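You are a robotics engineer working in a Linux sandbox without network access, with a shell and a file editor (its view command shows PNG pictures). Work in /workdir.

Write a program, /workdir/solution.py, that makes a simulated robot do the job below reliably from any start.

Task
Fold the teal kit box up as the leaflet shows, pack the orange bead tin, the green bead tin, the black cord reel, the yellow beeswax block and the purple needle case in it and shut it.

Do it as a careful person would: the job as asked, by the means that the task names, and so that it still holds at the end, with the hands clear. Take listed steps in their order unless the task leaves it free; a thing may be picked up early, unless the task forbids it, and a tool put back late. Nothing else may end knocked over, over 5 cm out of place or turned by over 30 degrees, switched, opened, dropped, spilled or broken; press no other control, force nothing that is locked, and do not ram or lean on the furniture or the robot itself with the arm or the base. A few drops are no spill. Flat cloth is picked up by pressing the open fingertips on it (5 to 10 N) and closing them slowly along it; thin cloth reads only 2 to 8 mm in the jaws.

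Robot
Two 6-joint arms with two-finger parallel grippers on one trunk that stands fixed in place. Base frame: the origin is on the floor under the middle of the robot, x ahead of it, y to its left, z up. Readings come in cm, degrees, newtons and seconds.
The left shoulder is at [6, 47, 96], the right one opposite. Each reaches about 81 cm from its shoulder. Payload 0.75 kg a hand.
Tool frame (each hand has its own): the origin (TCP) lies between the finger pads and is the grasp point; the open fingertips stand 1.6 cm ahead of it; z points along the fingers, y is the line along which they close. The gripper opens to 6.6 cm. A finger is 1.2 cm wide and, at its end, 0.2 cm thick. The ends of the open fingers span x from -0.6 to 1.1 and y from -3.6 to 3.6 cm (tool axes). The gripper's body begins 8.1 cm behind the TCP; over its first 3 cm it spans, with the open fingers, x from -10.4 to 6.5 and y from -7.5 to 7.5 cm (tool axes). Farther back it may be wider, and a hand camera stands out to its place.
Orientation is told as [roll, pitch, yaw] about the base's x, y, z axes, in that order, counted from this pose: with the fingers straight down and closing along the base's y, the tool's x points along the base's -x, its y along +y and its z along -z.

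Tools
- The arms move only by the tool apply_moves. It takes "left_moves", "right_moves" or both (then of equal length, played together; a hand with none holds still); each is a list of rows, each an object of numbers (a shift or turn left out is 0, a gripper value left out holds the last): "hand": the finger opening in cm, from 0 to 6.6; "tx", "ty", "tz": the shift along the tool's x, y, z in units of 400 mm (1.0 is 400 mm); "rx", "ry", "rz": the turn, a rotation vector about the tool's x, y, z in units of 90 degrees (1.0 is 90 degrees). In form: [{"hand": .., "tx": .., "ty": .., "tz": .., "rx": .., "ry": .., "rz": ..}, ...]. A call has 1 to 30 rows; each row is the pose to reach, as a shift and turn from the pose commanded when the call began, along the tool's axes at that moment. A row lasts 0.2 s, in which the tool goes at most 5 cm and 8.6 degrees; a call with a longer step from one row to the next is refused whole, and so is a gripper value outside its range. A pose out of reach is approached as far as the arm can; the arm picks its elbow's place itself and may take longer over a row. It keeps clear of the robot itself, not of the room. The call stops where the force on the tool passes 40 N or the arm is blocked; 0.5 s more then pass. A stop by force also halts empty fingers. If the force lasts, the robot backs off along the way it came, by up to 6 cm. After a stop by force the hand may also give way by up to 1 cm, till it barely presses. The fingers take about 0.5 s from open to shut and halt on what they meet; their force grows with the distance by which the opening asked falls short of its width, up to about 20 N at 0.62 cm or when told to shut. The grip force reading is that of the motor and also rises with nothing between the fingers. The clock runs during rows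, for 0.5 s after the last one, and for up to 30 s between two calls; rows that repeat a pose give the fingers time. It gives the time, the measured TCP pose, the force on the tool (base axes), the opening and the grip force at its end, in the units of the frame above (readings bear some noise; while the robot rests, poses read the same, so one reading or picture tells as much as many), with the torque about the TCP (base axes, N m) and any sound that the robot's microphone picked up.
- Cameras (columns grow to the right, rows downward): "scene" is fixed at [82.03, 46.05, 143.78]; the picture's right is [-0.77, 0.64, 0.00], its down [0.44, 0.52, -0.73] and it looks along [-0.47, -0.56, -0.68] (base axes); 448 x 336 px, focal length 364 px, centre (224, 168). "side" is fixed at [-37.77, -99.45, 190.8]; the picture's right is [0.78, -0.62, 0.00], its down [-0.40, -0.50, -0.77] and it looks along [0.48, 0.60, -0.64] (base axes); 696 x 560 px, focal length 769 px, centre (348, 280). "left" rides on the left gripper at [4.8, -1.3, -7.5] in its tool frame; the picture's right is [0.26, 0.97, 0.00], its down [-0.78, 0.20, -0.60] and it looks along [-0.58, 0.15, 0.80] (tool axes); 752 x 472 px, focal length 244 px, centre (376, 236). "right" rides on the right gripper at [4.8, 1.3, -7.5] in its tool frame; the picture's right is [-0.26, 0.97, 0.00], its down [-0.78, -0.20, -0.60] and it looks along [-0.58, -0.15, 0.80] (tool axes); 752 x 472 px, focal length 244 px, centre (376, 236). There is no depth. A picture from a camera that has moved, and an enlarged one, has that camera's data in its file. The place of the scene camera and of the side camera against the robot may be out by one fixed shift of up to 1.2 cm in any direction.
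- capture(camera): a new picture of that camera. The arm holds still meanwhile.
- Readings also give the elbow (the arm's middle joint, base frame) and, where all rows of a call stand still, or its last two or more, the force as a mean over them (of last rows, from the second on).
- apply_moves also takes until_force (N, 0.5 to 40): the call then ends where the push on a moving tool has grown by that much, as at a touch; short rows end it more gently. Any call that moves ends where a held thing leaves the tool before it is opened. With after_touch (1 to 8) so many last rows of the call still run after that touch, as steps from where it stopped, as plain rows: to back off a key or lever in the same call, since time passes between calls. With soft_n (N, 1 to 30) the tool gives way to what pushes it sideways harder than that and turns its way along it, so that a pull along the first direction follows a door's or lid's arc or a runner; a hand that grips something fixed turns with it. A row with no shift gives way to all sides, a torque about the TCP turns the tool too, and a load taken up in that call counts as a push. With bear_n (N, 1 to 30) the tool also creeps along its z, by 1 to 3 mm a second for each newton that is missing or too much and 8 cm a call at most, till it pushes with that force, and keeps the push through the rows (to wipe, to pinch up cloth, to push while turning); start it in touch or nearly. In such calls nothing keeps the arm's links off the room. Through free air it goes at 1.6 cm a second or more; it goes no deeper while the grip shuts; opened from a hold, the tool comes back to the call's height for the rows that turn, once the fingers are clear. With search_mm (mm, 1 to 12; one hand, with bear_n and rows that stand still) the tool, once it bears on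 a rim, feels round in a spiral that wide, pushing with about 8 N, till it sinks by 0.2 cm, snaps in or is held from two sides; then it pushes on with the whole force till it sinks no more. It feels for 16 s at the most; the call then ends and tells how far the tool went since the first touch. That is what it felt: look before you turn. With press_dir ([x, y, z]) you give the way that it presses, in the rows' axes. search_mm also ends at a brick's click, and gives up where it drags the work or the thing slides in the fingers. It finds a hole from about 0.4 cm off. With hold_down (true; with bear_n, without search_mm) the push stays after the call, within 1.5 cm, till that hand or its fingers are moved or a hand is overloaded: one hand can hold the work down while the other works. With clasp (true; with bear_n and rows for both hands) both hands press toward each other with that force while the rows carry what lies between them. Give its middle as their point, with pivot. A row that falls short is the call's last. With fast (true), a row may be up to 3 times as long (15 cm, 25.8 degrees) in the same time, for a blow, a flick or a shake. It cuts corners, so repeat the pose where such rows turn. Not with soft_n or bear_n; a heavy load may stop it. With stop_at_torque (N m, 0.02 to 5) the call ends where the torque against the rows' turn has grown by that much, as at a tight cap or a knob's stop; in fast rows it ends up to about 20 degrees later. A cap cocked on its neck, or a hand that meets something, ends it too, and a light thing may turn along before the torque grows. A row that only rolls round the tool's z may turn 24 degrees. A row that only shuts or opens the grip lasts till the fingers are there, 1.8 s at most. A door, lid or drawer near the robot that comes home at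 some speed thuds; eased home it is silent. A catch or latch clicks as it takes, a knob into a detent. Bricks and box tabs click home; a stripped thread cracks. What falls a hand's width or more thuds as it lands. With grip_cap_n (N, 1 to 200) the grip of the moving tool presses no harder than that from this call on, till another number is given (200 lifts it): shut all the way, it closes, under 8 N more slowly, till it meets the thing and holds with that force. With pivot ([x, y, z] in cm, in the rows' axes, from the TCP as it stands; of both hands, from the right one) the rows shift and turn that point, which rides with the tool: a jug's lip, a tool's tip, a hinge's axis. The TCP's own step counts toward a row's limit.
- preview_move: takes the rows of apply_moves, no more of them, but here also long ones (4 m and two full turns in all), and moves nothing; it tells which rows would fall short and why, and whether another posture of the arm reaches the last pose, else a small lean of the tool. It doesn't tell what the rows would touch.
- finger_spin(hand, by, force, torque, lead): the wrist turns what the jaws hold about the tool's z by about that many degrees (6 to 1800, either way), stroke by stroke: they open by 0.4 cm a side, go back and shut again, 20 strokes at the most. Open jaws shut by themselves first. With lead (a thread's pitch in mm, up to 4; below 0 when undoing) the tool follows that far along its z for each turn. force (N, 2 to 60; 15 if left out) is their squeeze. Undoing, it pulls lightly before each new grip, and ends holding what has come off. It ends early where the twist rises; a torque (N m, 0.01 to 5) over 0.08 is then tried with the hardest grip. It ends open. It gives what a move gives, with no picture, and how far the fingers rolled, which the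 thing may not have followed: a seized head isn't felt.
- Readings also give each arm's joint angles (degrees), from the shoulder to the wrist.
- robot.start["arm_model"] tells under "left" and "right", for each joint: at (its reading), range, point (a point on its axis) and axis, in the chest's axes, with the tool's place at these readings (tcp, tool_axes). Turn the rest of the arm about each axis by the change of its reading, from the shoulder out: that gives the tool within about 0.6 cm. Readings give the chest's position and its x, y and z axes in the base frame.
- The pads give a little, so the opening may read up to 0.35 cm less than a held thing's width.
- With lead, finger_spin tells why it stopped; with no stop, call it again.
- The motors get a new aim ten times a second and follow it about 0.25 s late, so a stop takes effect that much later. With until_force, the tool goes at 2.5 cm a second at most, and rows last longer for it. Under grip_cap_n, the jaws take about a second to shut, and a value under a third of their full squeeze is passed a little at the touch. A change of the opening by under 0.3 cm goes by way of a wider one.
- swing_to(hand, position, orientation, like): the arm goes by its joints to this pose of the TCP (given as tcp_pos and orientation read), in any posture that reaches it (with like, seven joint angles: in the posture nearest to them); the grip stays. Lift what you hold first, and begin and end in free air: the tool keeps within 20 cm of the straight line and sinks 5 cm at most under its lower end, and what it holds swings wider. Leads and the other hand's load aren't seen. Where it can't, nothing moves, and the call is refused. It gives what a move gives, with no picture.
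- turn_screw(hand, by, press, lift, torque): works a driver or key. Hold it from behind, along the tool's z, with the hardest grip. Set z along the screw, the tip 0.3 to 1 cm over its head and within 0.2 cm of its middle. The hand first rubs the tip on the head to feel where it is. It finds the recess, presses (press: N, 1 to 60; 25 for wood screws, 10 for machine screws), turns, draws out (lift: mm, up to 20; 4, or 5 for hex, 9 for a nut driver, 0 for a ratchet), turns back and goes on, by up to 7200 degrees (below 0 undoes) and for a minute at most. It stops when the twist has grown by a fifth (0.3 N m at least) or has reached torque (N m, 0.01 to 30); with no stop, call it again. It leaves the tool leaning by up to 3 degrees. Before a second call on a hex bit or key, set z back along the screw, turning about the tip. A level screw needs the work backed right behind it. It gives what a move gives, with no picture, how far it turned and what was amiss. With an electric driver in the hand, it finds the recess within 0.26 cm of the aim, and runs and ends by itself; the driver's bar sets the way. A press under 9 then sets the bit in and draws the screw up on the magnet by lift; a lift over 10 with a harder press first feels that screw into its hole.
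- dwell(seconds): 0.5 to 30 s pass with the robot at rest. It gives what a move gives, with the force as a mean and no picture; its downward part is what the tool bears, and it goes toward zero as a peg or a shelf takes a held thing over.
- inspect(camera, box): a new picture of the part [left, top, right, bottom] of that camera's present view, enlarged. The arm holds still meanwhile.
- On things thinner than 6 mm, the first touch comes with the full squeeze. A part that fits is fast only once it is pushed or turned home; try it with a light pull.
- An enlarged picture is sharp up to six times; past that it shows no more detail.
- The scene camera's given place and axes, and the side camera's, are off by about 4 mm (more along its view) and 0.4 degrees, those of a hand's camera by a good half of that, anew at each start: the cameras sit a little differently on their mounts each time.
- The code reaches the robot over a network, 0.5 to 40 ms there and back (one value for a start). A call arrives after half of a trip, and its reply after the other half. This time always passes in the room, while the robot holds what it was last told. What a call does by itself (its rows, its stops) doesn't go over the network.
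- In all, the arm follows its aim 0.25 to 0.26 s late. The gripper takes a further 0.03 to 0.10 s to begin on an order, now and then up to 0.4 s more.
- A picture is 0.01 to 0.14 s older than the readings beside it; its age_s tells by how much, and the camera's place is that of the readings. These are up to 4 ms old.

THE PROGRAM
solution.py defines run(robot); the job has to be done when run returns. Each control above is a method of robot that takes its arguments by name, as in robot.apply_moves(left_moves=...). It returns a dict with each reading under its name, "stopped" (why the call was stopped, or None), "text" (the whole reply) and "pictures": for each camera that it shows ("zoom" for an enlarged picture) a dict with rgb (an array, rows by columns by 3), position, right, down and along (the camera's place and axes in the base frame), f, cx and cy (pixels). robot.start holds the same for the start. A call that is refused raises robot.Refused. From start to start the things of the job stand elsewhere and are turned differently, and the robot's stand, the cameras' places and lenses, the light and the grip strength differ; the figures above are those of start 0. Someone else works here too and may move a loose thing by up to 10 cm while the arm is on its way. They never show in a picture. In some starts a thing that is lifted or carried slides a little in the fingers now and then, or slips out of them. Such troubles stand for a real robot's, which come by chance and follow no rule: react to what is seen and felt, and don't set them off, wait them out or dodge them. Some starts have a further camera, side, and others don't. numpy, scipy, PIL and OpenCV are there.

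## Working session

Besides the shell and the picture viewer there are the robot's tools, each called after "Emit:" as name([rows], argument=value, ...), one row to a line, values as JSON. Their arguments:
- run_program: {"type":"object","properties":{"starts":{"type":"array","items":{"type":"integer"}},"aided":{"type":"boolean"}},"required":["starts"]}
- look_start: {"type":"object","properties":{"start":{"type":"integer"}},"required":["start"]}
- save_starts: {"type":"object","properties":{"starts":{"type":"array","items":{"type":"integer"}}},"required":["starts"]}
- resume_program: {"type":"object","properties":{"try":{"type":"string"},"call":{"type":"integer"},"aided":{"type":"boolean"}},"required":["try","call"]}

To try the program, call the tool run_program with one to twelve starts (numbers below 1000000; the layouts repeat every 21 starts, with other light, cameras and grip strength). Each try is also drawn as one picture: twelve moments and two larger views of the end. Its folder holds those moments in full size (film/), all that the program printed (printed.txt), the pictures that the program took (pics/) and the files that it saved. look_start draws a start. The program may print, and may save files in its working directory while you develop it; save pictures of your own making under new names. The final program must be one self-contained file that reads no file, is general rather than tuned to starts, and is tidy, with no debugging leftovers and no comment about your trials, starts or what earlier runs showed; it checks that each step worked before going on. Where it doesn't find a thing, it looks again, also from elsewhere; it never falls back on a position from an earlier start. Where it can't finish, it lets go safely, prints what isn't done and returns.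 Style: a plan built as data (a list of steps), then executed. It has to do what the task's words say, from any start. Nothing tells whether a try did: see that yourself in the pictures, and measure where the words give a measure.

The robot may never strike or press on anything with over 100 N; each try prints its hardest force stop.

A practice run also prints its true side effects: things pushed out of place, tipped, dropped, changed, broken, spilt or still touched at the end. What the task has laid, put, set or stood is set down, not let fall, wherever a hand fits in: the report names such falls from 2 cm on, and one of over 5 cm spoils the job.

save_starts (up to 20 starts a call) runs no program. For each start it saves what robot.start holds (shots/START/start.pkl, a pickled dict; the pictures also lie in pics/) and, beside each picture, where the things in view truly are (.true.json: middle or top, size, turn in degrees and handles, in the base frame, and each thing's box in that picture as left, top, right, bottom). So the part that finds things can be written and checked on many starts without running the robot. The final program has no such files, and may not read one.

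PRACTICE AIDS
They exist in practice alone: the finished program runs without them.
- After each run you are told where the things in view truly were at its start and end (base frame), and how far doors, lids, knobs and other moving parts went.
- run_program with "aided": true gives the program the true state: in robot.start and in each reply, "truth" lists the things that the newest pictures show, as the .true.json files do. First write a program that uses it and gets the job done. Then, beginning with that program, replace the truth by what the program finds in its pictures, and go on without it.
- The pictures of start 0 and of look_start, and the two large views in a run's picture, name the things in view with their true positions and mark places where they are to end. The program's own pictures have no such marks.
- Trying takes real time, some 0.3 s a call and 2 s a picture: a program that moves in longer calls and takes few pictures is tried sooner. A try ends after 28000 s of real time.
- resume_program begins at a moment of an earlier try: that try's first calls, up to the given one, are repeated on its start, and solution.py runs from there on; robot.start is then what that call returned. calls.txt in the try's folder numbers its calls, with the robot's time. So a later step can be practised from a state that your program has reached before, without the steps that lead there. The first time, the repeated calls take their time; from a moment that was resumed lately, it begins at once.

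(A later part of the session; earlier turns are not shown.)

```bash
cd /workdir && cat src/e_job.py
```

```text
# ---------------------------------------------------------------- where the box can stand

GRID = np.mgrid[28:59:2, -2:47:2, -180:180:10]
PLACES = GRID.reshape(3, -1).T.astype(float)
PARKS = {'left': Way(np.array([28.0, 48, 108]), FINGERS_DOWN, ZERO),
         'right': Way(np.array([30.0, -46, 108]), FINGERS_DOWN, ZERO)}


def grid_links():
    """Pairs of neighbouring places, and how far the card shifts and turns between them."""
    cells, links = np.indices(GRID.shape[1:]).reshape(3, -1).T, []
    for step in np.mgrid[-1:2, -1:2, -1:2].reshape(3, -1).T[14:]:
        ends = cells + step
        ends[:, 2] %= GRID.shape[3]
        keep = np.flatnonzero(np.all((ends >= 0) & (ends < GRID.shape[1:]), 1))
        links.append((keep, np.ravel_multi_index(ends[keep].T, GRID.shape[1:]), np.tile(step * [2, 2, 2.5], (len(keep), 1))))
    return [np.concatenate(part) for part in zip(*links)]


LINKS = grid_links()


BALANCE, SLUGGISHNESS = np.array([0, 4.5]), 170
WORKPLACE = np.array([38.0, 12.0])
LEANS = (0, -12, 12, -24, 24, -35, 35, -43, 43)


def handles(box):
    """Ways to take hold of the box at the origin: pinching a raised side, or pressing on the flat card."""
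    pinches, spots = [], [BALANCE]
    for side, sign in (('left', -1), ('right', 1)):
        if box[side + ' side'] > 45:
            spot = along_card((2.8, box[side + ' side']), face=0)
            pinches += [Way(on_table(((8.65 + spot[0]) * sign, 1), spot[1]), aim_tool(-UP, X * flip), grip=0) for flip in (1, -1)]
        elif box[side + ' side'] < 8:
            spots += [(10.7 * sign, -8.6), (10.7 * sign, 8.4)]
    return pinches + [Way(on_table(spot, CARD), aim_tool(-UP, Y * flip), grip=0.8)
                      for spot in spots for flip in (1, -1) if len(pinches) < 4]


def trailing(hold):
    """The links that flat card follows when it is dragged by one spot, and so trails behind it."""
    first, _, step = LINKS
    spot, spin = hold.point[:2], np.radians(step[:, 2] * 4)
    lever = spot - BALANCE
    arm = (lever @ [1, 1j]) * np.exp(1j * (np.radians(PLACES[first, 2]) + spin / 2))
    swing = np.imag(np.conj(arm) * (step[:, :2] @ [1, 1j])) + spin * (lever @ spot)
    return abs(swing / (lever @ lever + SLUGGISHNESS) - spin) < 0.035


# ---------------------------------------------------------------- the job

class Job:
    """What is known about the box, the things and the room, and the moves that all tasks share."""

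    def __init__(self, robot):
        self.robot, self.room = robot, Room()
        self.left, self.right = self.arms = Arm(robot, 'left'), Arm(robot, 'right')
        self.left.other, self.right.other = self.right, self.left
        self.box, self.things, self.views, self.maps = None, {}, [], {}
        self.parked, self.stuck, self.astray = set(), set(), set()
        self.active = self.left

    def note(self, *values):
        pass

    # ------------------------------------------------------------ getting about

    def travel(self, arm, way, alone=True):
        """Goes by the joints to a waypoint in free air, over the lowest arch that clears everything."""
        other = arm.other
        if alone and other.side not in self.parked:
            self.travel(other, PARKS[other.side], alone=False)
            self.parked.add(other.side)
        self.parked.discard(arm.side)
        self.active = arm
        first, last, routes = arm.joints, inverse(arm.side, way.tcp, way.rot)[0], []
        for before, after in ((0, 0), (0, 7), (7, 0), (7, 7), (0, 16), (16, 0), (16, 16), (28, 28)):
            corners = [first, first - np.radians(before) * np.eye(6)[1], last - np.radians(after) * np.eye(6)[1], last]
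            poses = [forward(arm.side, q)[:2] for q in densify(corners, 0.16)]
            room = self.room.clearance(arm.side, *map(np.array, zip(*poses)), self.box)
            spare = min(0, room.min() - min(2, room[0], room[-1]) + 0.3)
            routes.append((spare, [corners[i] for i, lift in ((1, before), (2, after)) if lift]))
            if spare == 0:
                break
        for q in max(routes, key=lambda route: route[0])[1]:
            arm.swing(Way(*forward(arm.side, q)[:2], ZERO))
        arm.swing(way._replace(grip=None, force=ZERO))

    def let_go(self):
        """Opens both hands where they are and draws them back clear of the box."""
        top = self.box.points(EDGES)[:, 2].max() - TABLE if self.box else 0
        for arm in self.arms[::-1]:
            for _ in range(2 * (arm.side not in self.parked)):
                try:
                    arm.rise(arm.way.point[2] - TABLE + 1.2)
                    arm.move(arm.way.shifted(-5 * arm.way.rot[:, 2]))
                    arm.rise(max(12, top + 4))
                    break
                except Trouble:
                    continue

    # ------------------------------------------------------------ looking

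    def shoot(self, arm, points=None):
        if arm.width < WIDE - 0.2:
            arm.move(arm.way.opened(WIDE), hold=1)
        if points is None:
            return View(self.robot.capture(camera=arm.side)['pictures'][arm.side], arm)
        return View(self.robot.inspect(camera=arm.side, box=zoom_box(arm, points))['pictures']['zoom'], arm)

    def visit(self, lookouts, score):
        """Goes to the best lookout that the arm finds a way to."""
        for _ in range(4):
            best = score.argmax()
            try:
                self.travel(lookouts.arm, lookouts.way(best))
                return best
            except Trouble:
                score = score - 9 * (norm(lookouts.joints - lookouts.joints[best], axis=1) < 0.5)
        raise Trouble(f'the {lookouts.arm.side} hand gets to no place to look from')

    def scan(self, arm, area, views, count):
        """Adds pictures until each point of an area has been seen twice from nearby, or for `count` times."""
        spots = area[np.linspace(0, len(area) - 1, 9).astype(int)]
        lookouts = Lookouts(arm, self.room, self.box, spots, (32, 42), (0, 22))
        sees = lookouts.sees(area) & (norm(area - lookouts.eyes[:, None], axis=2) < 48)
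        for _ in range(count):
            seen = sum((np.isfinite(view.colours(area[None])[0, :, 0]) & (norm(area - view.eye, axis=1) < 48)
                        for view in views), np.zeros(len(area)))
            gain = sees @ np.clip(2 - seen, 0, 2) ** 2 / len(area)
            if gain.max() < 0.04:
                break
            self.visit(lookouts, gain - 0.02 * lookouts.effort)
            views.append(self.shoot(arm))

    @staticmethod
    def match_blank(guesses, view):
        """The best fit of the flat blank to one picture whose camera may be well off."""
        fits = []
        for guess in guesses:
            box = refine(guess, [view], guess.state, FLAT_DOUBT, (2.5, 1.6, 0.8, 0.4, 0.2, 0.15), wobble=LOOSE_CAMERA)[0]
            found, due = agreement(box, [view])
            fits.append((found.sum() - 0.4 * due.sum(), found.sum() / max(due.sum(), 60), box, view.match(box, 0.15)))
            view.wobble = np.zeros(6)
            view.pose_camera()
        return max(fits, key=lambda fit: fit[0])[1:]

    def find_blank(self):
        """Finds the flat blank, from high above the table."""
        area = grid_points((22, -10), (11, 15), 4, 0).reshape(-1, 3)
        lookouts = Lookouts(self.left, self.room, None, [on_table((43, y)) for y in (6, 16, 26)], (48,), (0, 15, 25))
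        score = lookouts.sees(area).mean(1) - 0.1 * lookouts.effort
        for _ in range(5):
            used = self.visit(lookouts, score)
            view, scene = self.shoot(self.left), View(self.robot.capture(camera='scene')['pictures']['scene'])
            guesses = search(Box([42, 18] + [0] * (STATE - 2)), [view, scene], 20)
            share, box, match = self.match_blank([fine for guess in guesses for fine in search(guess, [view], 4, 0)], view)
            if share > 0.65:
                return box, match
            score -= 0.5 * (norm(lookouts.joints - lookouts.joints[used], axis=1) < 1)
        raise Trouble("the flat box isn't to be seen")

    def calibrate(self):
        """Learns the arms' zero errors and the cameras' seats from varied pictures of the blank."""
        self.box, first = self.find_blank()
        matches, points = [first], self.box.points(EDGES[::12])
        spots = [self.box.at(x, y) for x, y in ((0, 5), (-9, -6), (9, -6), (-8, 17), (8, 17))]
        for arm, distances, slants in ((self.left, (22, 30), (0, 20, 35)), (self.right, (24, 32, 42), (0, 20, 35, 50))):
            lookouts = Lookouts(arm, self.room, self.box, spots, distances, slants)
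            worth = lookouts.sees(points).mean(1) / norm(lookouts.eyes - points.mean(0), axis=1)
            novelty, chosen = np.full(len(worth), 2.0), []
            for _ in range(7):
                chosen.append((worth * novelty).argmax())
                novelty = np.minimum(novelty, norm((lookouts.joints - lookouts.joints[chosen[-1]]) * [2, 2, 2, 1.3, 1.6, 0.6], axis=1))
            for i in sorted(chosen, key=lambda i: -lookouts.joints[i, 5] * np.sign(arm.joints[5])):
                self.visit(lookouts, -norm(lookouts.joints - lookouts.joints[i], axis=1))
                view = self.shoot(arm)
                share, _, match = self.match_blank(search(self.box, [view], 8, 10), view)
                matches += [match] * int(share > 0.6)
            if sum(match.view.arm is arm for match in matches) < 3:
                raise Trouble(f"the {arm.side} hand's camera doesn't make out the box")
        for scale in (3, 1, 0.3, 0.08):
            self.box = adjust(self.box, matches, self.box.state, FLAT_DOUBT, scale, arms=self.arms)[0]
        for arm in self.arms:
            arm.take_stock()
        self.views = [match.view for match in matches]

    def survey(self):
        """Calibrates, maps the table and finds the five things."""
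        self.calibrate()
        self.scan(self.right, grid_points((25, -26), (11, 11), 4, 0).reshape(-1, 3), self.views, 4)
        self.scan(self.left, grid_points((28, 18), (12, 10), 4, 0).reshape(-1, 3), self.views, 2)
        self.room.chart(self.views, self.box)
        self.spot(THINGS, self.views)
        for thing in THINGS:
            if thing not in self.things:
                self.seek(thing)
        self.room.rightmost = min(place[1] for place in self.things.values())

    def spot(self, things, views, slack=0):
        """Tells which of these things show in the pictures, and notes where if they are more than `slack` off."""
        top = TopView(views, MAP_POINTS + UP * 1.9, self.room.bare(self.box))
        spots = {thing: spot for thing in things if (spot := spot_thing(thing, top, self.room.usable)) is not None}
        for thing, spot in spots.items():
            if norm(spot - self.things.get(thing, ZERO)[:2]) > slack:
                like = top.like(thing) * (norm(top.points[..., :2] - spot, axis=2) < thing.radius + 0.3)
                offsets = (top.points[..., :2] - spot) @ [1, 1j]
                self.things[thing] = np.array([*spot, np.degrees(np.angle(np.sum(like * offsets ** 2))) / 2])
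        return list(spots)

    def seek(self, thing):
        """Looks for a thing round where it was last seen, then all over the table."""
        last_seen = [place[:2] for other, place in self.things.items() if other is thing]
        for middle in last_seen + [(42, -10), (42, 12), (42, 32), (38, 52)]:
            views = []
            area = grid_points(np.subtract(middle, 16), (9, 9), 4, 0).reshape(-1, 3)
            self.scan(self.left if middle[1] > 5 else self.right, area[(area[:, 0] > 22) & (area[:, 0] < 66)], views, 3)
            if views and self.spot([thing], views):
                return
        raise Trouble(f"the {thing.name} isn't to be found")

    def look(self, expected=None, looks=1):
        """Fits the model to new pictures; the creases that were worked on may be far from what is expected."""
        expected = expected or {}
        prior = self.box.folded(expected)
        for _ in range(3):
            if self.look_near(prior, list(expected), looks):
                return
            views = [self.views[-1], View(self.robot.capture(camera='scene')['pictures']['scene'])]
            guesses = [fine for guess in search(prior, views, 24, count=4) for fine in search(guess, views[:1], 4, 10, 1)]
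            fits = [fit_box(guess, views[:1], self.doubt(guess, list(expected)))[0] for guess in guesses]
            prior = prior.moved(max(fits, key=lambda fit: merit(fit, views[:1])).place)
        raise Trouble("the box can't be made out")

    @staticmethod
    def doubt(box, worked, bent=3):
        """How far each part of the state may be off."""
        doubt = {name: bent if box[name] > 20 else 3 if abs(box[name]) > 0.5 or bent > 3 else 0.05 for name in NAMES[1:]}
        doubt.update({name: (40, 9)[name == 'inner wall'] for name in worked})
        if box['front wall'] > UPRIGHT:
            doubt.update({name: 1 for name in LOCKED if name != 'front wall' or name not in worked})
        return np.array([3, 3, 10, *doubt.values()], float)

    def look_near(self, prior, worked, looks):
        """Takes pictures of where the box should be until the model fits them; False if it never does."""
        moved = CARRIED[EDGE_PANEL][:, [NAMES.index(name) for name in worked]].any(1)
        outline, focus = prior.points(EDGES[::10]), prior.points(EDGES[moved | ~moved.any()][::4])
        lookouts = Lookouts(self.left, self.room, prior, [outline.mean(0), (outline.mean(0) + focus.mean(0)) / 2], (30, 37), (0, 17, 32))
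        score = (lookouts.sees(outline).mean(1) + lookouts.sees(focus).mean(1) - 0.07 * lookouts.effort
                 - 0.006 * norm(lookouts.eyes - focus.mean(0), axis=1) - 0.5 * lookouts.sights[:, 2])
        self.views = []
        for count in range(4):
            used = self.visit(lookouts, score)
            score -= 0.6 * (lookouts.sights @ lookouts.sights[used] > cos(26))
            self.views = self.views[-2:] + [self.shoot(self.left, outline if count < 2 else None)]
            fits = [fit_box(prior, self.views, self.doubt(prior, worked))]
            if fits[0][2] < 0.8:
                fits += [fit_box(guess, self.views, self.doubt(prior, worked, (3, 9)[count > 1]))
                         for start in [prior] + [self.box] * (count > 0) for guess in search(start, self.views, 12, 30, 1)]
            box, spread, share = max(fits, key=lambda fit: merit(fit[0], self.views))
            self.note('look', count, share, spread[[SLOT[name] for name in worked]])
            sharp = all(spread[SLOT[name]] < 1.2 + 2 * count for name in worked if name in SEEN_WELL)
            if share > 0.8 - 0.07 * count and sharp and count + 1 >= looks:
                self.update(box.folded(LOCKED) if box['front wall'] > UPRIGHT else box)
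                return True
        return False

    def update(self, box):
        """Takes a new state of the box; what is packed goes along with it."""
        for thing in filter(self.inside, self.things):
< truncated lines 274-325 >
...2 if hold.grip else 1], axis=1) * (1 + (arm is self.right))
            links.append((first + k * count, last + k * count, length * (toll[first] + toll[last]) / 4))
            cells = np.flatnonzero(held[:-1])
            links.append((cells + k * count, cells + len(holds) * count, np.full(len(cells), 22.0)))
            if held[-1] and here[cells].min() < 4:
                starts.append(k * count + cells[here[cells].argmin()])
        if not starts:
            raise Trouble('the box is out of reach')
        first, last, cost = (np.concatenate(part) for part in zip(*links))
        graph = sparse.csr_matrix((cost, (first, last)), shape=(count * (len(holds) + 1),) * 2)
        costs, sources, _ = csgraph.dijkstra(graph, False, starts, return_predecessors=True, min_only=True)
        worth, still = np.zeros(count), np.ones(count, bool)
        for i, task in enumerate(tasks[:7]):
            if task not in self.maps:
                self.maps[task] = np.minimum(self.fitness(task, box, PLACES).max(0), self.room.gap_at(box, PLACES) + 0.5)
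            still &= self.maps[task] > (1.2 if i else 0.8)
            worth += still * (22 + 3 * np.minimum(self.maps[task], 3)) * bool(task.course(box, 1))
            box = box.folded(task.outcome)
        worth += (14 * np.minimum(self.maps[tasks[0]], 3) - 3 * toll - 18 * self.crowding(self.workspace(tasks[0]), PLACES)
                  - 1e4 * (self.maps[tasks[0]] <= 0.35) - 900 * (self.maps[tasks[0]] <= 0.8))
        totals = costs - np.tile(worth, len(holds) + 1)
        nodes = [totals.argmin()]
        if totals[nodes[0]] > 5e3:
            raise Trouble(f'there is no room to work on the {tasks[0].name}')
        while sources[nodes[0]] >= 0:
            nodes.insert(0, sources[nodes[0]])
        self.note('route', PLACES[nodes[-1] % count], self.maps[tasks[0]][nodes[-1] % count], costs[nodes[-1]], len({node // count for node in nodes}))
        holds_used, cells = np.divmod(nodes, count)
        return *holds[holds_used[0]], PLACES[cells[np.cumprod(holds_used == holds_used[0]) > 0]], PLACES[cells]

    def slide(self, arm, hold, places):
        """Slides the box through places."""
        first = hold.placed(self.box.place)
        path = [hold.placed(place) for place in places[min(1, len(places) - 1):]]
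        self.travel(arm, first.shifted(UP * 7))
        if hold.grip:
            arm.settle(first.shifted(UP * 1.2), within=0.3, tries=1)
            arm.move(first, step=0.5)
            arm.bear(first, press=7, hold=3)
            arm.bear(*path, press=7, hold=3)
            self.note('dragged', hold.point[:2], places[-1], path[-1].point - arm.where().point)
            arm.bear(path[-1].shifted((path[-1].point - arm.where().point) * [1, 1, 0]), press=7, hold=3)
            arm.way = arm.where()
        else:
            arm.move(first.shifted(UP * 4).opened(4.5), first.opened(4.5), hold=1)
            arm.move(first, hold=2)
            if arm.width < 0.08:
                return arm.rise(9)
            arm.move(*[way.shifted(UP * 0.15) for way in [first] + path], angle=7)
            arm.move(path[-1], hold=1)
            arm.move(path[-1].opened(4.5), hold=1)
        arm.rise(9)
        self.update(self.box.moved(places[-1]))

    def clear_away(self, task, places):
        """Puts aside what is in the way of the box at these places and of the task at the last; tells if anything was."""
        card, workspace = self.box.moved(ZERO).points(FACES), self.workspace(task)
        uses = [(card, place) for place in places[2:]] + [(workspace, places[-1])]
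        blocking = {thing: None for points, place in uses for thing, gap in self.gaps(points, place[None]).items() if gap < 0.9}
        taken = np.concatenate([points @ turn(UP * place[2]).T + place * [1, 1, 0] for points, place in [(card, self.box.place)] + uses])
        for thing in blocking:
            if thing in self.stuck:
                raise Trouble(f"the {thing.name} is in the box's way")
            spots = self.free_spots(thing, taken)
            spots[:, 3] += 0.5 * abs(norm(spots[:, :2] - WORKPLACE, axis=1) - task.ASIDE)
            self.note('aside', thing.name, len(spots))
            if not self.transfer(thing, spots, 0):
                self.stuck.add(thing)
        return bool(blocking)

    def make_ready(self, tasks):
        """Brings the box to a place where the first task can be done, and tells how to do it there."""
        task, self.stuck = tasks[0], set()
        for _ in range(14):
            if not self.ready(task):
                arm, hold, stretch, route = self.choose_route(tasks)
                if not self.clear_away(task, route):
                    self.slide(arm, hold, stretch)
                    self.stuck = set()
            elif not self.clear_away(task, self.box.place[None]):
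                return task.choices[self.fitness(task, self.box, self.box.place[None]).argmax()]
            self.look()
        raise Trouble(f"the box doesn't get to a place for the {task.name}")

    # ------------------------------------------------------------ moving the things

    def free_spots(self, thing, taken):
        """Places on the table for a thing, as rows of x, y, direction and cost."""
        spots = grid_points((29, self.room.rightmost), (13, int((66 - self.room.rightmost) / 2.5)), 2.5, 0).reshape(-1, 3)
        others = np.array([on_table(place) for other, place in self.things.items() if other is not thing])
        room = np.minimum.reduce([distance_to(spots, taken) - 1, distance_to(spots, others) - 1.5,
                                  lookup(self.room.to_clutter, spots) - 1]) - thing.radius
        return np.array([(x, y, angle, -min(spare, 4)) for (x, y, _), spare in zip(spots, room) if spare > 1.5
                         for angle in range(0, 360, 45)]).reshape(-1, 4)

    def onward(self, thing, spots, slots):
        """For each spot, the leeway with which a hand could take a thing on from there to one of its slots."""
        best = np.full(len(spots), -9.0)
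        for arm in self.arms:
            for closing, lean in ((closing, lean) for closing in (90, 270) for lean in LEANS):
                ways = [thing.grasp(closing, lean).shifted(UP * height) for height in (0, 7)]
                at_slot = self.room.leeway_at(arm.side, ways, slots).max()
                best = np.maximum(best, np.minimum(at_slot, self.room.leeway_at(arm.side, ways, spots)))
        return best.reshape(-1, 8).max(1).repeat(8) if thing.round else best

    def grasps(self, thing, arm):
        """Ways to grasp the thing where it lies, for the thing at the origin, each with its cost."""
        place, card, options = self.things[thing], KDTree(np.vstack([self.box.points(EDGES), self.box.points(FACES)])), []
        others = [(spot[:2], other.radius * 0.9) for other, spot in self.things.items() if other is not thing]
        for closing in range(0, 360, 15) if thing.round else (0, 65, 90, 115, 180, 245, 270, 295):
            for lean in LEANS:
                way = thing.grasp(closing, lean)
                spare = self.room.leeway_at(arm.side, [way, way.shifted(UP * 7)], place[None])[0]
                if spare > 0.4:
                    fingers = way.placed(place).tcp + finger_backs(way.grip) @ way.placed(place).rot.T
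                    room = min(card.query(fingers)[0].min() - 0.5, *[norm(fingers[:4, :2] - at, axis=1).min() - radius for at, radius in others])
                    awkward = closing % 180 != 90 and not thing.round
                    wall_between = card.query(np.linspace(fingers[4], fingers[6], 9))[0].min() < 1.1
                    options.append((abs(lean) / 8 + 4 * awkward + 3 * (abs(lean) > 40) + 30 * wall_between
                                    - min(spare, 2.5) - 4 * min(room, 1.2), closing, way))
        return options

    def low_path(self, arm, thing, first, last):
        """Waypoints, bowed round the shoulder, on which a held thing just clears the table, the other things and the card."""
        others = [(*place[:2], TABLE + 2.5, other.radius) for other, place in self.things.items() if other is not thing]
        obstacles = np.vstack([np.pad(self.box.points(EDGES), ((0, 0), (0, 1))), others])
        path = [first] + between(first, last, 2, 6)
        spokes = np.array([way.point - SHOULDER[arm.side] for way in path]) * [1, 1, 0]
        radii = norm(spokes, axis=1)
        path = [way.shifted(spoke * max(0, min(radii[0], radii[-1], 30) / radius - 1)) for way, spoke, radius in zip(path, spokes, radii)]
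        gaps = norm(np.array([way.point for way in path])[:, None, :2] - obstacles[:, :2], axis=2) - obstacles[:, 3]
        heights = obstacles[:, 2] - TABLE + 0.9 - 1.2 * np.maximum(0, gaps - thing.radius - 1.2)
        return [way.shifted(UP * max(1.3, height)).opened(0) for way, height in zip(path, heights.max(1))]

    def choose_transfer(self, thing, targets, floor):
        """The arm, the grasp and the target for the cheapest way of moving a thing to one of the targets."""
        options, passable, place = [], [], self.things[thing]
        for arm in self.arms:
            enough = len(options) + (900 if floor else 70)
            for cost, closing, way in sorted(self.grasps(thing, arm), key=lambda option: option[0]):
                if len(options) > enough:
                    break
                places = targets[:, :3] - UP * (closing + 90) * thing.round
                spare = self.room.leeway_at(arm.side, [way, way.shifted(UP * 6)], places)
                costs = cost + targets[:, 3] - np.minimum(spare, 2.5) + abs(wrap(places[:, 2] - place[2])) / 120
                if thing.round or closing % 180 == 90 or not floor:
                    options += [(costs[i] + (arm is self.right), arm, way, places[i]) for i in np.argsort(costs) if spare[i] > 0.4][:6]
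        for cost, arm, way, target in sorted(options, key=lambda option: option[0])[:150]:
            path = self.low_path(arm, thing, way.placed(place), way.placed(target))
            height = max(each.point[2] for each in path) - way.point[2]
            room = self.room.clearance(arm.side, np.array([w.tcp for w in path]), np.array([w.rot for w in path]), self.box, 0)
            if room.min() > -0.1 and height < 7.5:
                passable.append((cost + height, arm, way, target))
                if len(passable) > 11:
                    break
        return min(passable, key=lambda option: option[0])[1:] if passable else None

    def transfer(self, thing, targets, floor):
        """Moves a thing to the best of some targets; False if no hand can get it to any of them."""
        for count in range(5):
            choice = len(targets) and (self.choose_transfer(thing, targets, floor) or self.choose_transfer(thing, targets[::23], floor))
            if not choice:
                return False
            arm, way, target = choice
            before = self.things[thing]
            self.travel(arm, way.placed(before).shifted(UP * 7))
            view = self.shoot(arm)
            seen = measure_thing(thing, view, before[:2], self.room.bare(self.box))
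            self.note('measured', arm.side, before, seen, target)
            if seen is None:
                in_view = self.spot([thing], [view])
                if not in_view:
                    self.seek(thing)
                if not (in_view and count):
                    continue
                seen = self.things[thing]
            seen[2] = before[2] + wrap(seen[2] - before[2], 90) * (not thing.round)
            self.things[thing] = seen
            if norm(seen[:2] - before[:2]) < 1.5 and abs(seen[2] - before[2]) < 20:
                break
        else:
            raise Trouble(f"the {thing.name} can't be made out")
        self.astray.add(thing)
        self.carry(arm, thing, way.placed(self.things[thing]), way.placed(target), floor)
        self.astray.remove(thing)
        self.things[thing] = target.copy()
        return True

    def carry(self, arm, thing, pick, put, floor):
        """Picks a thing up, carries it low and sets it down on a floor."""
        path, put = self.low_path(arm, thing, pick, put), put.shifted(UP * floor)
        arm.settle(pick.shifted(UP * 2.6), within=0.15)
        arm.move(pick, step=1, hold=1)
        arm.move(pick.opened(0), hold=3, grip_cap_n=12)
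        width, top = arm.width, np.argmax([way.point[2] for way in path]) + 1
        short = np.clip(arm.where().point[2] - pick.point[2], 0, 0.6)
        path = [way.shifted(UP * short) for way in path]
        for ways in ([], path[:1], path[1:top], path[top:]):
            if ways:
                arm.settle(*ways, within=0.2, tries=2, step=3.3)
            self.note('carry', arm.width, short, arm.where().point - arm.way.point, max([0] + [way.point[2] - pick.point[2] for way in ways]))
            if not min(thing.width, thing.height) - 0.6 < arm.width < thing.length + 0.6:
                raise Trouble(f"the {thing.name} isn't in the hand")
        arm.move(put.opened(0), step=1, hold=2)
        arm.move(put.opened(width + 0.9), hold=2, grip_cap_n=200)
        arm.move(put.shifted(UP * 6).opened(None))
        arm.rise(10)

    # ------------------------------------------------------------ carrying out the plan

    def attempt(self, tasks):
        """One go at the first of the tasks, and a look at what came of it."""
        task = tasks[0]
        try:
            choice = self.make_ready(tasks)
            expected = task.attempt(self, choice) or {}
        except Trouble as trouble:
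            print(f'{task.name}: {trouble}')
            self.let_go()
            expected = {}
        self.look({name: expected.get(name, self.box[name]) for name in task.outcome}, task.looks)
        while self.astray:
            self.seek(self.astray.pop())
        task.review(self)

    def carry_out(self, tasks, later):
        """Works on a step's tasks, the handiest first, until all are done."""
        tried = dict.fromkeys(tasks, 0)
        while pending := [task for task in tasks if not task.done(self)]:
            pending.sort(key=lambda task: (tried[task] // task.patience, not tried[task] % task.patience, not self.ready(task)))
            if tried[pending[0]] == pending[0].tries:
                raise Trouble(f"the {pending[0].name} doesn't stay as it should")
            tried[pending[0]] += 1
            self.attempt(pending + later)


FLAT_DOUBT = np.array([20, 20, 30] + [0.01] * (STATE - 3))
LOOSE_CAMERA = np.array([2, 2, 2, 0.06, 0.06, 0.06])
SEEN_WELL = [name for name in NAMES if name not in ('wall top', 'inner wall', 'flap')]


def run(robot):
    job, plan = Job(robot), make_plan()
    try:
        job.survey()
        while plan:
            job.carry_out(plan[0][1], [task for _, tasks in plan[1:] for task in tasks])
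            plan.pop(0)
    except Trouble as trouble:
        print(f'Stopped, because {trouble}. Not done: ' + '; '.join(text for text, _ in plan) + '.')
        job.let_go()
```

```bash
cd /workdir && sed -n 1,400p src/d_tasks.py
```

```text
# ---------------------------------------------------------------- the tasks

class Section:
    """The upright plane across a crease; a spot in it is (outward from the crease, above the table).

    At a positive tilt the hand leans inward and its outer finger is the higher one.
    `flip` is 1 or -1 and tells which way round the hand is turned.
    """

    def __init__(self, box, at, out, flip):
        self.box, self.origin, self.out, self.flip = box, box.at(*at), box.axes @ [*out, 0], flip

    def middle(self, spot, tilt, grip=None, press=0, offset=0):
        rot = turn(np.cross(self.out, UP) * tilt) @ aim_tool(-UP, -self.out * self.flip)
        return Way(self.origin + self.out * spot[0] + UP * spot[1], rot, TIPS + Y * self.flip * offset, grip, -UP * press)

    def inner(self, spot, tilt, width, press=0):
        return self.middle(spot, tilt, width, press, width / 2)

    def outer(self, spot, tilt, width, press=0):
        return self.middle(spot, tilt, width, press, -width / 2)

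    def astride(self, inner, outer, press=0):
        line = np.subtract(outer, inner)
        return self.middle(inner + line / 2, bearing(line), norm(line), press)

    def tips(self, arm):
        """Where the inner and the outer fingertip really are."""
        points = [arm.where(TIPS + Y * self.flip * side * arm.width / 2).point for side in (1, -1)]
        return (np.array(points) - self.origin) @ np.column_stack([self.out, UP])


def along_card(*links, face=CARD / 2):
    """The spot on the card's outer face at the end of (length, angle) links from a crease."""
    spot, direction = np.array([0, CARD / 2]), 0
    for length, angle in links:
        direction += angle
        spot = spot + length * heading(direction)
    return spot + face * heading(direction - 90)


SIDES = ('left', 'right')
UPRIGHT = 80  # only the tabs keep the front wall steeper than this
LOCKED = {'front wall': 89.5, 'wall top': 83, 'inner wall': 96,
          'left side': 89.5, 'right side': 89.5, 'left front ear': 90, 'right front ear': 90}


def sprung_back(peak):
    """The angle at which a crease comes to rest after it was bent this far."""
    return 0.58 * (peak - 13)


class Task:
    """Something to be done to the box, attempted until `done` holds for what the cameras show.

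    `course` gives, for each arm, the waypoints that decide where the box has to stand,
    and `outcome` the angles that the creases should have afterwards. Things in its way
    are put `ASIDE` so far from the middle of the workplace. Of its `tries`, `patience` are made
    in a row before the step's other tasks get a turn; each is judged by at least `looks` pictures.
    """
    choices, outcome, tries, patience, looks = (1, -1), {}, 4, 20, 1
    KEEP_FREE, ASIDE = np.zeros((0, 3)), 43

    def course(self, box, choice):
        return {}

    def review(self, job):
        """Follows up the look after an attempt."""


class Fold(Task):
    """Turns a panel up and well past its goal, so that it springs back to it.

    That takes up to three goes: cracking the flat crease, turning the panel over in a pinch,
    and pressing it down farther than a pinching hand can lean.
    """
    tries, SPAN, STEEP, PINCHED = 10, 6.2, 42, 132

    def __init__(self, name, at, out, length, peak, least):
        self.name, self.at, self.out, self.length = name, at, out, length
        self.peak, self.least, self.dwell = peak, least, 0
        self.spans = cycle((self.SPAN, self.SPAN, self.SPAN - 0.3))
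        self.outcome = {name: sprung_back(peak)}

    def angle(self, box):
        return sum(box[name] for name in self.outcome)

    def done(self, job):
        return self.angle(job.box) >= self.least

    def course(self, box, flip):
        section, length, pinched = Section(box, self.at, self.out, flip), self.length, min(self.peak, self.PINCHED)
        return {'left': [section.outer((length + 1, 8), -4, self.SPAN), section.outer((length + 1, 0.3), -22, 4),
                         section.outer((length + 0.5, 0), -4, self.SPAN), section.inner((length - self.SPAN, CARD), self.STEEP, 5.6),
                         section.outer(along_card((length - 1.6, pinched)), pinched - 90, 0.3),
                         *[section.inner((-4.8, CARD), self.STEEP, 2.5)] * (self.peak > pinched)]}

    def attempt(self, job, flip):
        section, angle = Section(job.box, self.at, self.out, flip), self.angle(job.box)
        if angle < 17:
            self.crack(job, section, angle)
            return {self.name: 27}
        if angle < 55 or self.peak <= self.PINCHED:
            peak = self.turn_over(job, section, angle)
        else:
            peak = self.press_over(job, section, angle)
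        if peak == self.peak:
            self.least, self.dwell = self.least - 2, min(30, self.dwell + 10)
        return {self.name: sprung_back(peak)}

    def crack(self, job, section, angle, margin=-0.45, squeeze=12):
        """The inner finger holds the card down; the outer one bears on the edge and levers it up."""
        arm, span = job.left, next(self.spans)
        edge = along_card((self.length, angle))[0]
        reach, tilt = edge + 0.6, -2.4
        job.travel(arm, section.outer((reach, 8), -4.5, span))
        arm.move(section.outer((reach, 1), -4.5, span))
        arm.move(section.outer((reach, 0.15), -4.5, span), step=0.4, hold=1)
        arm.bear(section.outer((reach, 0), -4.5, span), press=2, hold=2)
        for nudge in (1.2, 0.5, 0.5, 0.5):
            if section.tips(arm)[1, 0] < edge:
                break
            arm.bear(*[section.outer((reach - nudge * t, 0), -4.5, span) for t in (0.3, 0.6, 1)], press=2, hold=2)
            reach -= nudge
        pin = (reach - span, CARD)
        arm.bear(section.outer((reach, 0), -3.4, span), section.inner(pin, tilt, span), press=10, hold=1)
        for steepest in (14, self.STEEP) if angle < 6 else (self.STEEP,):
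            for _ in range(3):
                arm.bear(section.inner(pin, tilt, span), press=20, hold=3)
                step = np.diff(section.tips(arm)[:, 1])[0] + CARD - 0.02
                if abs(step) < 0.05:
                    break
                tilt -= np.clip(np.degrees(step / span), -1, 1)
            arm.bear(section.inner(pin, tilt, span).opened(edge + margin), press=20, hold=5, grip_cap_n=squeeze)
            job.note('shut', section.tips(arm))
            behind = span - self.length
            arm.bear(*[section.inner((pin[0], CARD + 0.2 * sin(max(t, 0))), t,
                                     behind * cos(t) + np.sqrt(self.length ** 2 - (behind * sin(t)) ** 2)).opened(None)
                       for t in (*(tilt + np.arange(0.7, 3, 0.7)), *np.arange(2, steepest + 2.5, 2.5))], press=20, hold=4)
            job.note('tilt', section.tips(arm))
            pin = (section.tips(arm)[0, 0], CARD)
            if steepest < self.STEEP:
                arm.bear(section.inner(pin, steepest, WIDE), section.inner(pin, tilt + 1, WIDE), press=20, hold=1)
                span = WIDE
        arm.bear(arm.way.opened(None), press=5, hold=3)
        arm.bear(*[section.inner(pin, self.STEEP, width) for width in np.linspace(arm.width, WIDE, 6)], press=5)
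        arm.rise(9)

    def turn_over(self, job, section, angle):
        """Scoops up the raised edge, pinches the panel, turns it and eases it back."""
        arm, edge, peak = job.left, along_card((self.length, angle)), min(self.peak, self.PINCHED)
        first = np.clip(angle + 35, 68, 90)
        low, tilt = max(0.3, edge[1] - 1.9 * sin(first)), first - 90
        hold_at = self.length - (edge[1] - low) / sin(first)
        scoop = (edge[0] - (edge[1] - low) / np.tan(np.radians(first - 5)) - 0.2, low)

        def pinched(at_angle, force):
            return section.outer(along_card((hold_at, at_angle)), at_angle - 90, 0.3, force).opened(0)

        job.travel(arm, section.outer(edge + (1.5, 6), tilt, 4))
        arm.move(section.outer((edge[0] + 1.2, edge[1] + 3), tilt, 4), section.outer((edge[0] + 1, low + 1.2), tilt, 4))
        arm.move(section.outer((edge[0] + 0.6, low), tilt, 4), section.outer(scoop, tilt, 4), step=0.4, hold=1)
        job.note('scoop', section.tips(arm))
        arm.move(*[section.outer(scoop, tilt, width) for width in (3.1, 2.2, 1.4)],
                 section.outer(np.add(scoop, (0, 0.2)), tilt, 1).opened(0), hold=1, grip_cap_n=200)
        job.note('grip', section.tips(arm))
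        arm.move(*[pinched(a, 3) for a in np.linspace(first, peak, 9)], hold=1)
        job.note('turned', section.tips(arm))
        if self.dwell and peak == self.peak:
            arm.wait(self.dwell)
        arm.move(*[pinched(a, 1) for a in np.linspace(peak, sprung_back(peak) + 8, 8)])
        arm.move(pinched(sprung_back(peak) + 8, 0).opened(4.5), hold=1)
        arm.rise(9)
        return peak

    def press_over(self, job, section, angle):
        """The inner finger holds the card down far behind the crease; the outer one closes on the panel."""
        arm, edge, peak = job.left, along_card((self.length, angle)), self.peak
        pin = (max(edge[0] + 0.3 - WIDE, -5), CARD)
        angles = np.linspace(angle, peak, 80)
        edges = np.array([along_card((self.length, a)) for a in angles]) - pin
        up_pad = np.interp(angles, [angle, angle + 30], [edges[0, 1], 1.2])
        tilts = np.minimum(self.STEEP, bearing(edges.T) - np.degrees(np.arcsin(up_pad / norm(edges, axis=1))))
        by_pad = np.sum(edges.T * (heading(tilts) - 0.087 * heading(tilts + 90)), 0)
        by_tip = np.sum(edges.T * heading(angles - 90), 0) / np.maximum(0.5, cos(angles - 90 - tilts))
        widths = np.where(angles > tilts + 85, np.maximum(by_pad, by_tip), by_pad)
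        rows = np.cumsum(np.maximum(abs(np.gradient(tilts)) / 2.5, abs(np.gradient(widths)) / 0.2))
        picks, narrowest = np.searchsorted(rows, np.arange(rows[-1], 0, -1)[::-1]), widths[-1] - 0.3
        grips = narrowest + np.floor(np.maximum(0, widths - 0.66 - narrowest) / GRIP_STEP) * GRIP_STEP

        above = section.outer((edge[0] + 0.6, 8), 0, WIDE)
        job.travel(arm, above)
        arm.move(above, section.outer((edge[0] + 0.6, 1.5), 0, WIDE))
        arm.move(section.inner((pin[0], 0.45), 0, WIDE), step=0.5, hold=1)
        arm.bear(section.inner(pin, 0, WIDE), press=18, hold=3)
        arm.bear(section.inner(pin, 0, widths[0]).opened(grips[0]), press=18, hold=1, grip_cap_n=18)
        job.note('shut', section.tips(arm))
        arm.bear(*[section.inner((pin[0], CARD + 0.2 * sin(tilts[i])), tilts[i], widths[i]).opened(grips[i]) for i in picks],
                 press=18, hold=4)
        job.note('stroke', widths[-1], section.tips(arm))
        if self.dwell:
            arm.wait(self.dwell)
        pin = (section.tips(arm)[0, 0], CARD)
        arm.bear(arm.way.opened(None), press=10, hold=2)
        arm.bear(*[section.inner(pin, tilts[-1], width) for width in np.arange(WIDE, arm.width, -0.6)[::-1]],
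                 section.inner(pin, 12, WIDE), press=10, hold=1)
        arm.rise(9)
        return peak


class WallTop(Fold):
    """Works the crease above the front wall, as only its spring drives the tabs into their slots later.

    The inner wall's own crease has to stay stiff for that. So the panel is never pinched but pressed over
    by its edge, and that is squeezed no harder than it takes to keep it on the finger.
    """
    tries, PINCHED, pressed, squeeze = 20, 70, False, 8

    def __init__(self):
        super().__init__('wall top', (0, -10.7), (0, -1), 4.8, 122, 51)
        self.outcome = {'wall top': 56, 'inner wall': 0}

    def attempt(self, job, flip):
        section, angle = Section(job.box, self.at, self.out, flip), max(0, self.angle(job.box))
        self.pressed = angle > (33 if self.pressed else 25)
        if self.pressed:
            self.press_over(job, section, angle)
            self.least -= angle > 42
            return self.outcome
        if angle > 12:
            self.crack(job, section, angle, -0.1, min(self.squeeze - 2, 8))
        else:
            self.crack(job, section, angle, 0.3, self.squeeze)
        self.squeeze = min(12, self.squeeze + 0.6)
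        return {'wall top': 10 + angle, 'inner wall': 0}


class Ear(Task):
    """One fingertip stands on the base like a compass's point; the other sweeps the ear in.

    A row of `SWEEP` is the second finger's direction and distance from the first, and the hand's lean and tilt.
    """
    tries, PIVOT, STEPS = 7, (1.7, -4.0), (5.1, 0.48, 5, 4.1)
    SWEEP = [(136, 6.6, -16, 9), (105, 6.6, -16, 9), (80, 6.6, 3, 10), (76, 6.2, 6, 10), (66, 5.0, 13, 9),
             (56, 3.7, 16, 9), (43, 2.0, 18, 8), (27, 0.6, 20, -4)]

    def __init__(self, side, end, least=73, dwell=0):
        self.name, self.least, self.dwell, self.sweep = f'{side} {end} ear', least, dwell, np.array(self.SWEEP)
        self.corner = np.array([-1 if side == 'left' else 1, -1 if end == 'front' else 1])
        self.outcome = {self.name: least + 4}

    def done(self, job):
        return job.box[self.name] >= self.least

    def ways(self, box, flip):
        inward, onward = box.axes @ X * -self.corner[0], box.axes @ Y * self.corner[1]
        pivot = box.at(*self.corner * (8.65, 6.1)) + inward * self.PIVOT[0] + onward * self.PIVOT[1]
        ways = []
        for angle, width, lean, tilt in densify(self.sweep, self.STEPS):
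            out, ahead = inward * cos(angle) + onward * sin(angle), inward * sin(angle) - onward * cos(angle)
            rot = turn(np.cross(out, UP) * tilt) @ turn(np.cross(UP, ahead) * lean) @ aim_tool(-UP, -out * flip)
            ways.append(Way(pivot + UP * (0.3 + 0.6 * abs(sin(lean))), rot, TIPS + Y * flip * width / 2, width))
        return ways

    def course(self, box, flip):
        ways = self.ways(box, flip)
        return {'left': [ways[0].shifted(UP * 8), *ways[::6], ways[-1]]}

    def attempt(self, job, flip):
        angle = job.box[self.name]
        return self.turn_in(job, self.ways(job.box, flip)[0 if angle < 15 else min(10, int(angle / 9)):])

    def turn_in(self, job, ways):
        arm = job.left
        job.travel(arm, ways[0].shifted(UP * 8))
        arm.settle(ways[0].shifted(UP * 1.2), within=0.25, tries=1)
        arm.move(ways[0], step=0.6, hold=1)
        arm.bear(ways[0], press=20, hold=3)
        job.note('down', (arm.where(ways[0].tip).point - ways[0].point) @ job.box.axes)
        arm.bear(*ways[1:], press=20, hold=2)
        job.note('swept', (arm.where(ways[-1].tip).point - ways[-1].point) @ job.box.axes)
        if self.dwell:
            arm.wait(self.dwell)
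        arm.bear(*ways[:-13:-1], press=14)
        arm.rise(9)
        self.least, self.dwell = self.least - 1.5, min(30, self.dwell + 12)
        return self.outcome


class BackEar(Ear):
    """Takes a back ear farther in than a right angle, as it would jam on the rising back wall otherwise.

    This needs the sides held fast by the front wall. The compass's point stands out of the ear's way.
    """
    PIVOT, STEPS = (3.2, -4.7), (3, 0.35, 5, 2)
    SWEEP = [(100, 6.6, 0, 3), (97, 4.9, 0, 7), (94, 4.0, 0, 8), (100, 3.25, 0, 8), (112, 2.85, 0, 8), (124, 2.5, 0, 8)]

    def __init__(self, side, least=87):
        super().__init__(side, 'back', least, 10)

    def attempt(self, job, flip):
        ways = self.ways(job.box, flip)
        self.sweep[-1, 0] = min(138, self.sweep[-1, 0] + 5)
        return self.turn_in(job, ways)


class SteadiedTask(Task):
    """Work for the left hand at a crease, while the right hand holds the box down from the other end."""

    def hold(self, box):
        along = box.axes @ [0, sin(self.SLANT), -cos(self.SLANT)]
        rot = max((aim_tool(along, box.axes @ X * flip) for flip in (1, -1)), key=lambda rot: rot[2, 0])
        return Way(box.at(*self.HOLD_AT), rot, TIPS - X * 0.6, 3.5)

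    def section(self, box, flip):
        return Section(box, self.CREASE, (0, np.sign(self.CREASE[1])), flip)

    @staticmethod
    def near(hold):
        return hold.shifted(UP * 4 - 3 * hold.rot[:, 2])

    def course(self, box, flip):
        hold = self.hold(box)
        return {'right': [self.near(hold), hold], 'left': self.left_course(self.section(box, flip))}

    def attempt(self, job, flip):
        hold = self.hold(job.box)
        job.travel(job.right, self.near(hold))
        if not self.take_hold(job, job.right, hold):
            raise Trouble('the right hand finds no hold on the box')
        expected = self.work(job, self.section(job.box, flip))
        self.leave(job)
        return expected or self.outcome

    def take_hold(self, job, arm, hold):
        for _ in range(3):
            arm.settle(hold.shifted(UP * 0.8), within=0.08, tries=4)
            arm.move(hold.pushing(-UP * self.PRESS), hold=2)
            job.note('hold', arm.where(hold.tip).point - hold.point, arm.load)
            if arm.where(hold.tip).point[2] > hold.point[2] - 0.8:
                return True
            arm.move(hold.shifted(UP * 0.8))
            hold = hold.shifted(job.box.axes @ Y * 0.45)
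        return False

    @staticmethod
    def leave(job, aside=0):
        """Takes the right hand off the box, if it is still there."""
        hold = job.right.way.pushing(ZERO)
        if job.right.way.force.any():
            clear = hold.shifted(UP * 1.2 - 5 * hold.rot[:, 2])
            job.right.move(hold.shifted(UP * 0.8), clear, clear.shifted(np.array([0.3, -1, 0.2]) * aside), step=4)


class FrontTask(SteadiedTask):
    CREASE, HOLD_AT, SLANT, PRESS = (0, -6.4), (0, 3.9, CARD), -38, 13
    CHAIN = ('front wall', 'wall top', 'inner wall')


class RaiseFront(FrontTask):
    """Lifts the front wall by the inner wall, which stands up from its edge, till a fingertip fits under it."""
    name, outcome, tries = 'front wall', {'front wall': 30}, 5

    def done(self, job):
        return job.box['front wall'] > 19

    @staticmethod
    def pinch(section, wall, top, total, at=2.4, grip=0):
        return section.outer(along_card((4.3, wall), (0.65, top), (at, total - wall - top)), total - 90, 0.3).opened(grip)

    def left_course(self, section):
        return [self.pinch(section, 0, 55, 58, 8), self.pinch(section, 0, 55, 58), self.pinch(section, 62, 40, 106)]

    def work(self, job, section):
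        arm, (wall, top, inner) = job.left, (job.box[name] for name in self.CHAIN)
        total = wall + top + inner
        job.travel(arm, self.pinch(section, wall, top, total, 8).shifted(UP), alone=False)
        arm.move(*[self.pinch(section, wall, top, total, at, 3.5) for at in (6, 2.4)], hold=1)
        arm.move(self.pinch(section, wall, top, total), hold=2, grip_cap_n=200)
        job.note('grip', section.tips(arm))
        for poses in (((wall, total, 0), (25, 106, 3)), ((25, 106, 3), (62, 106, 5))):
            arm.move(*[self.pinch(section, w, top, t).pushing(-section.out * push) for w, t, push in densify(poses, (5, 6, 9))], hold=2)
            job.note('lifted', section.tips(arm))
        arm.move(*[self.pinch(section, w, top, t) for w, t in np.linspace((62, 106), (30, 30 + top + inner), 6)])
        arm.move(self.pinch(section, 30, top, 30 + top + inner, grip=4.5), hold=1)
        arm.rise(13)


class RollOver(FrontTask):
    """Pushes the front wall upright, rolls the inner wall over the ears and squeezes its tabs into their slots."""
    name, outcome, tries = 'inner wall', LOCKED, 7
    HINGE, LEAN, DEPTH = np.array([-0.45, 4.75]), -52, 0.6

    def done(self, job):
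        return job.box['front wall'] > UPRIGHT

    def left_course(self, section):
        return [*self.shove(section, 30)[::3], *[section.outer((0, height), 0, 3) for height in (self.DEPTH, 10)]]
```

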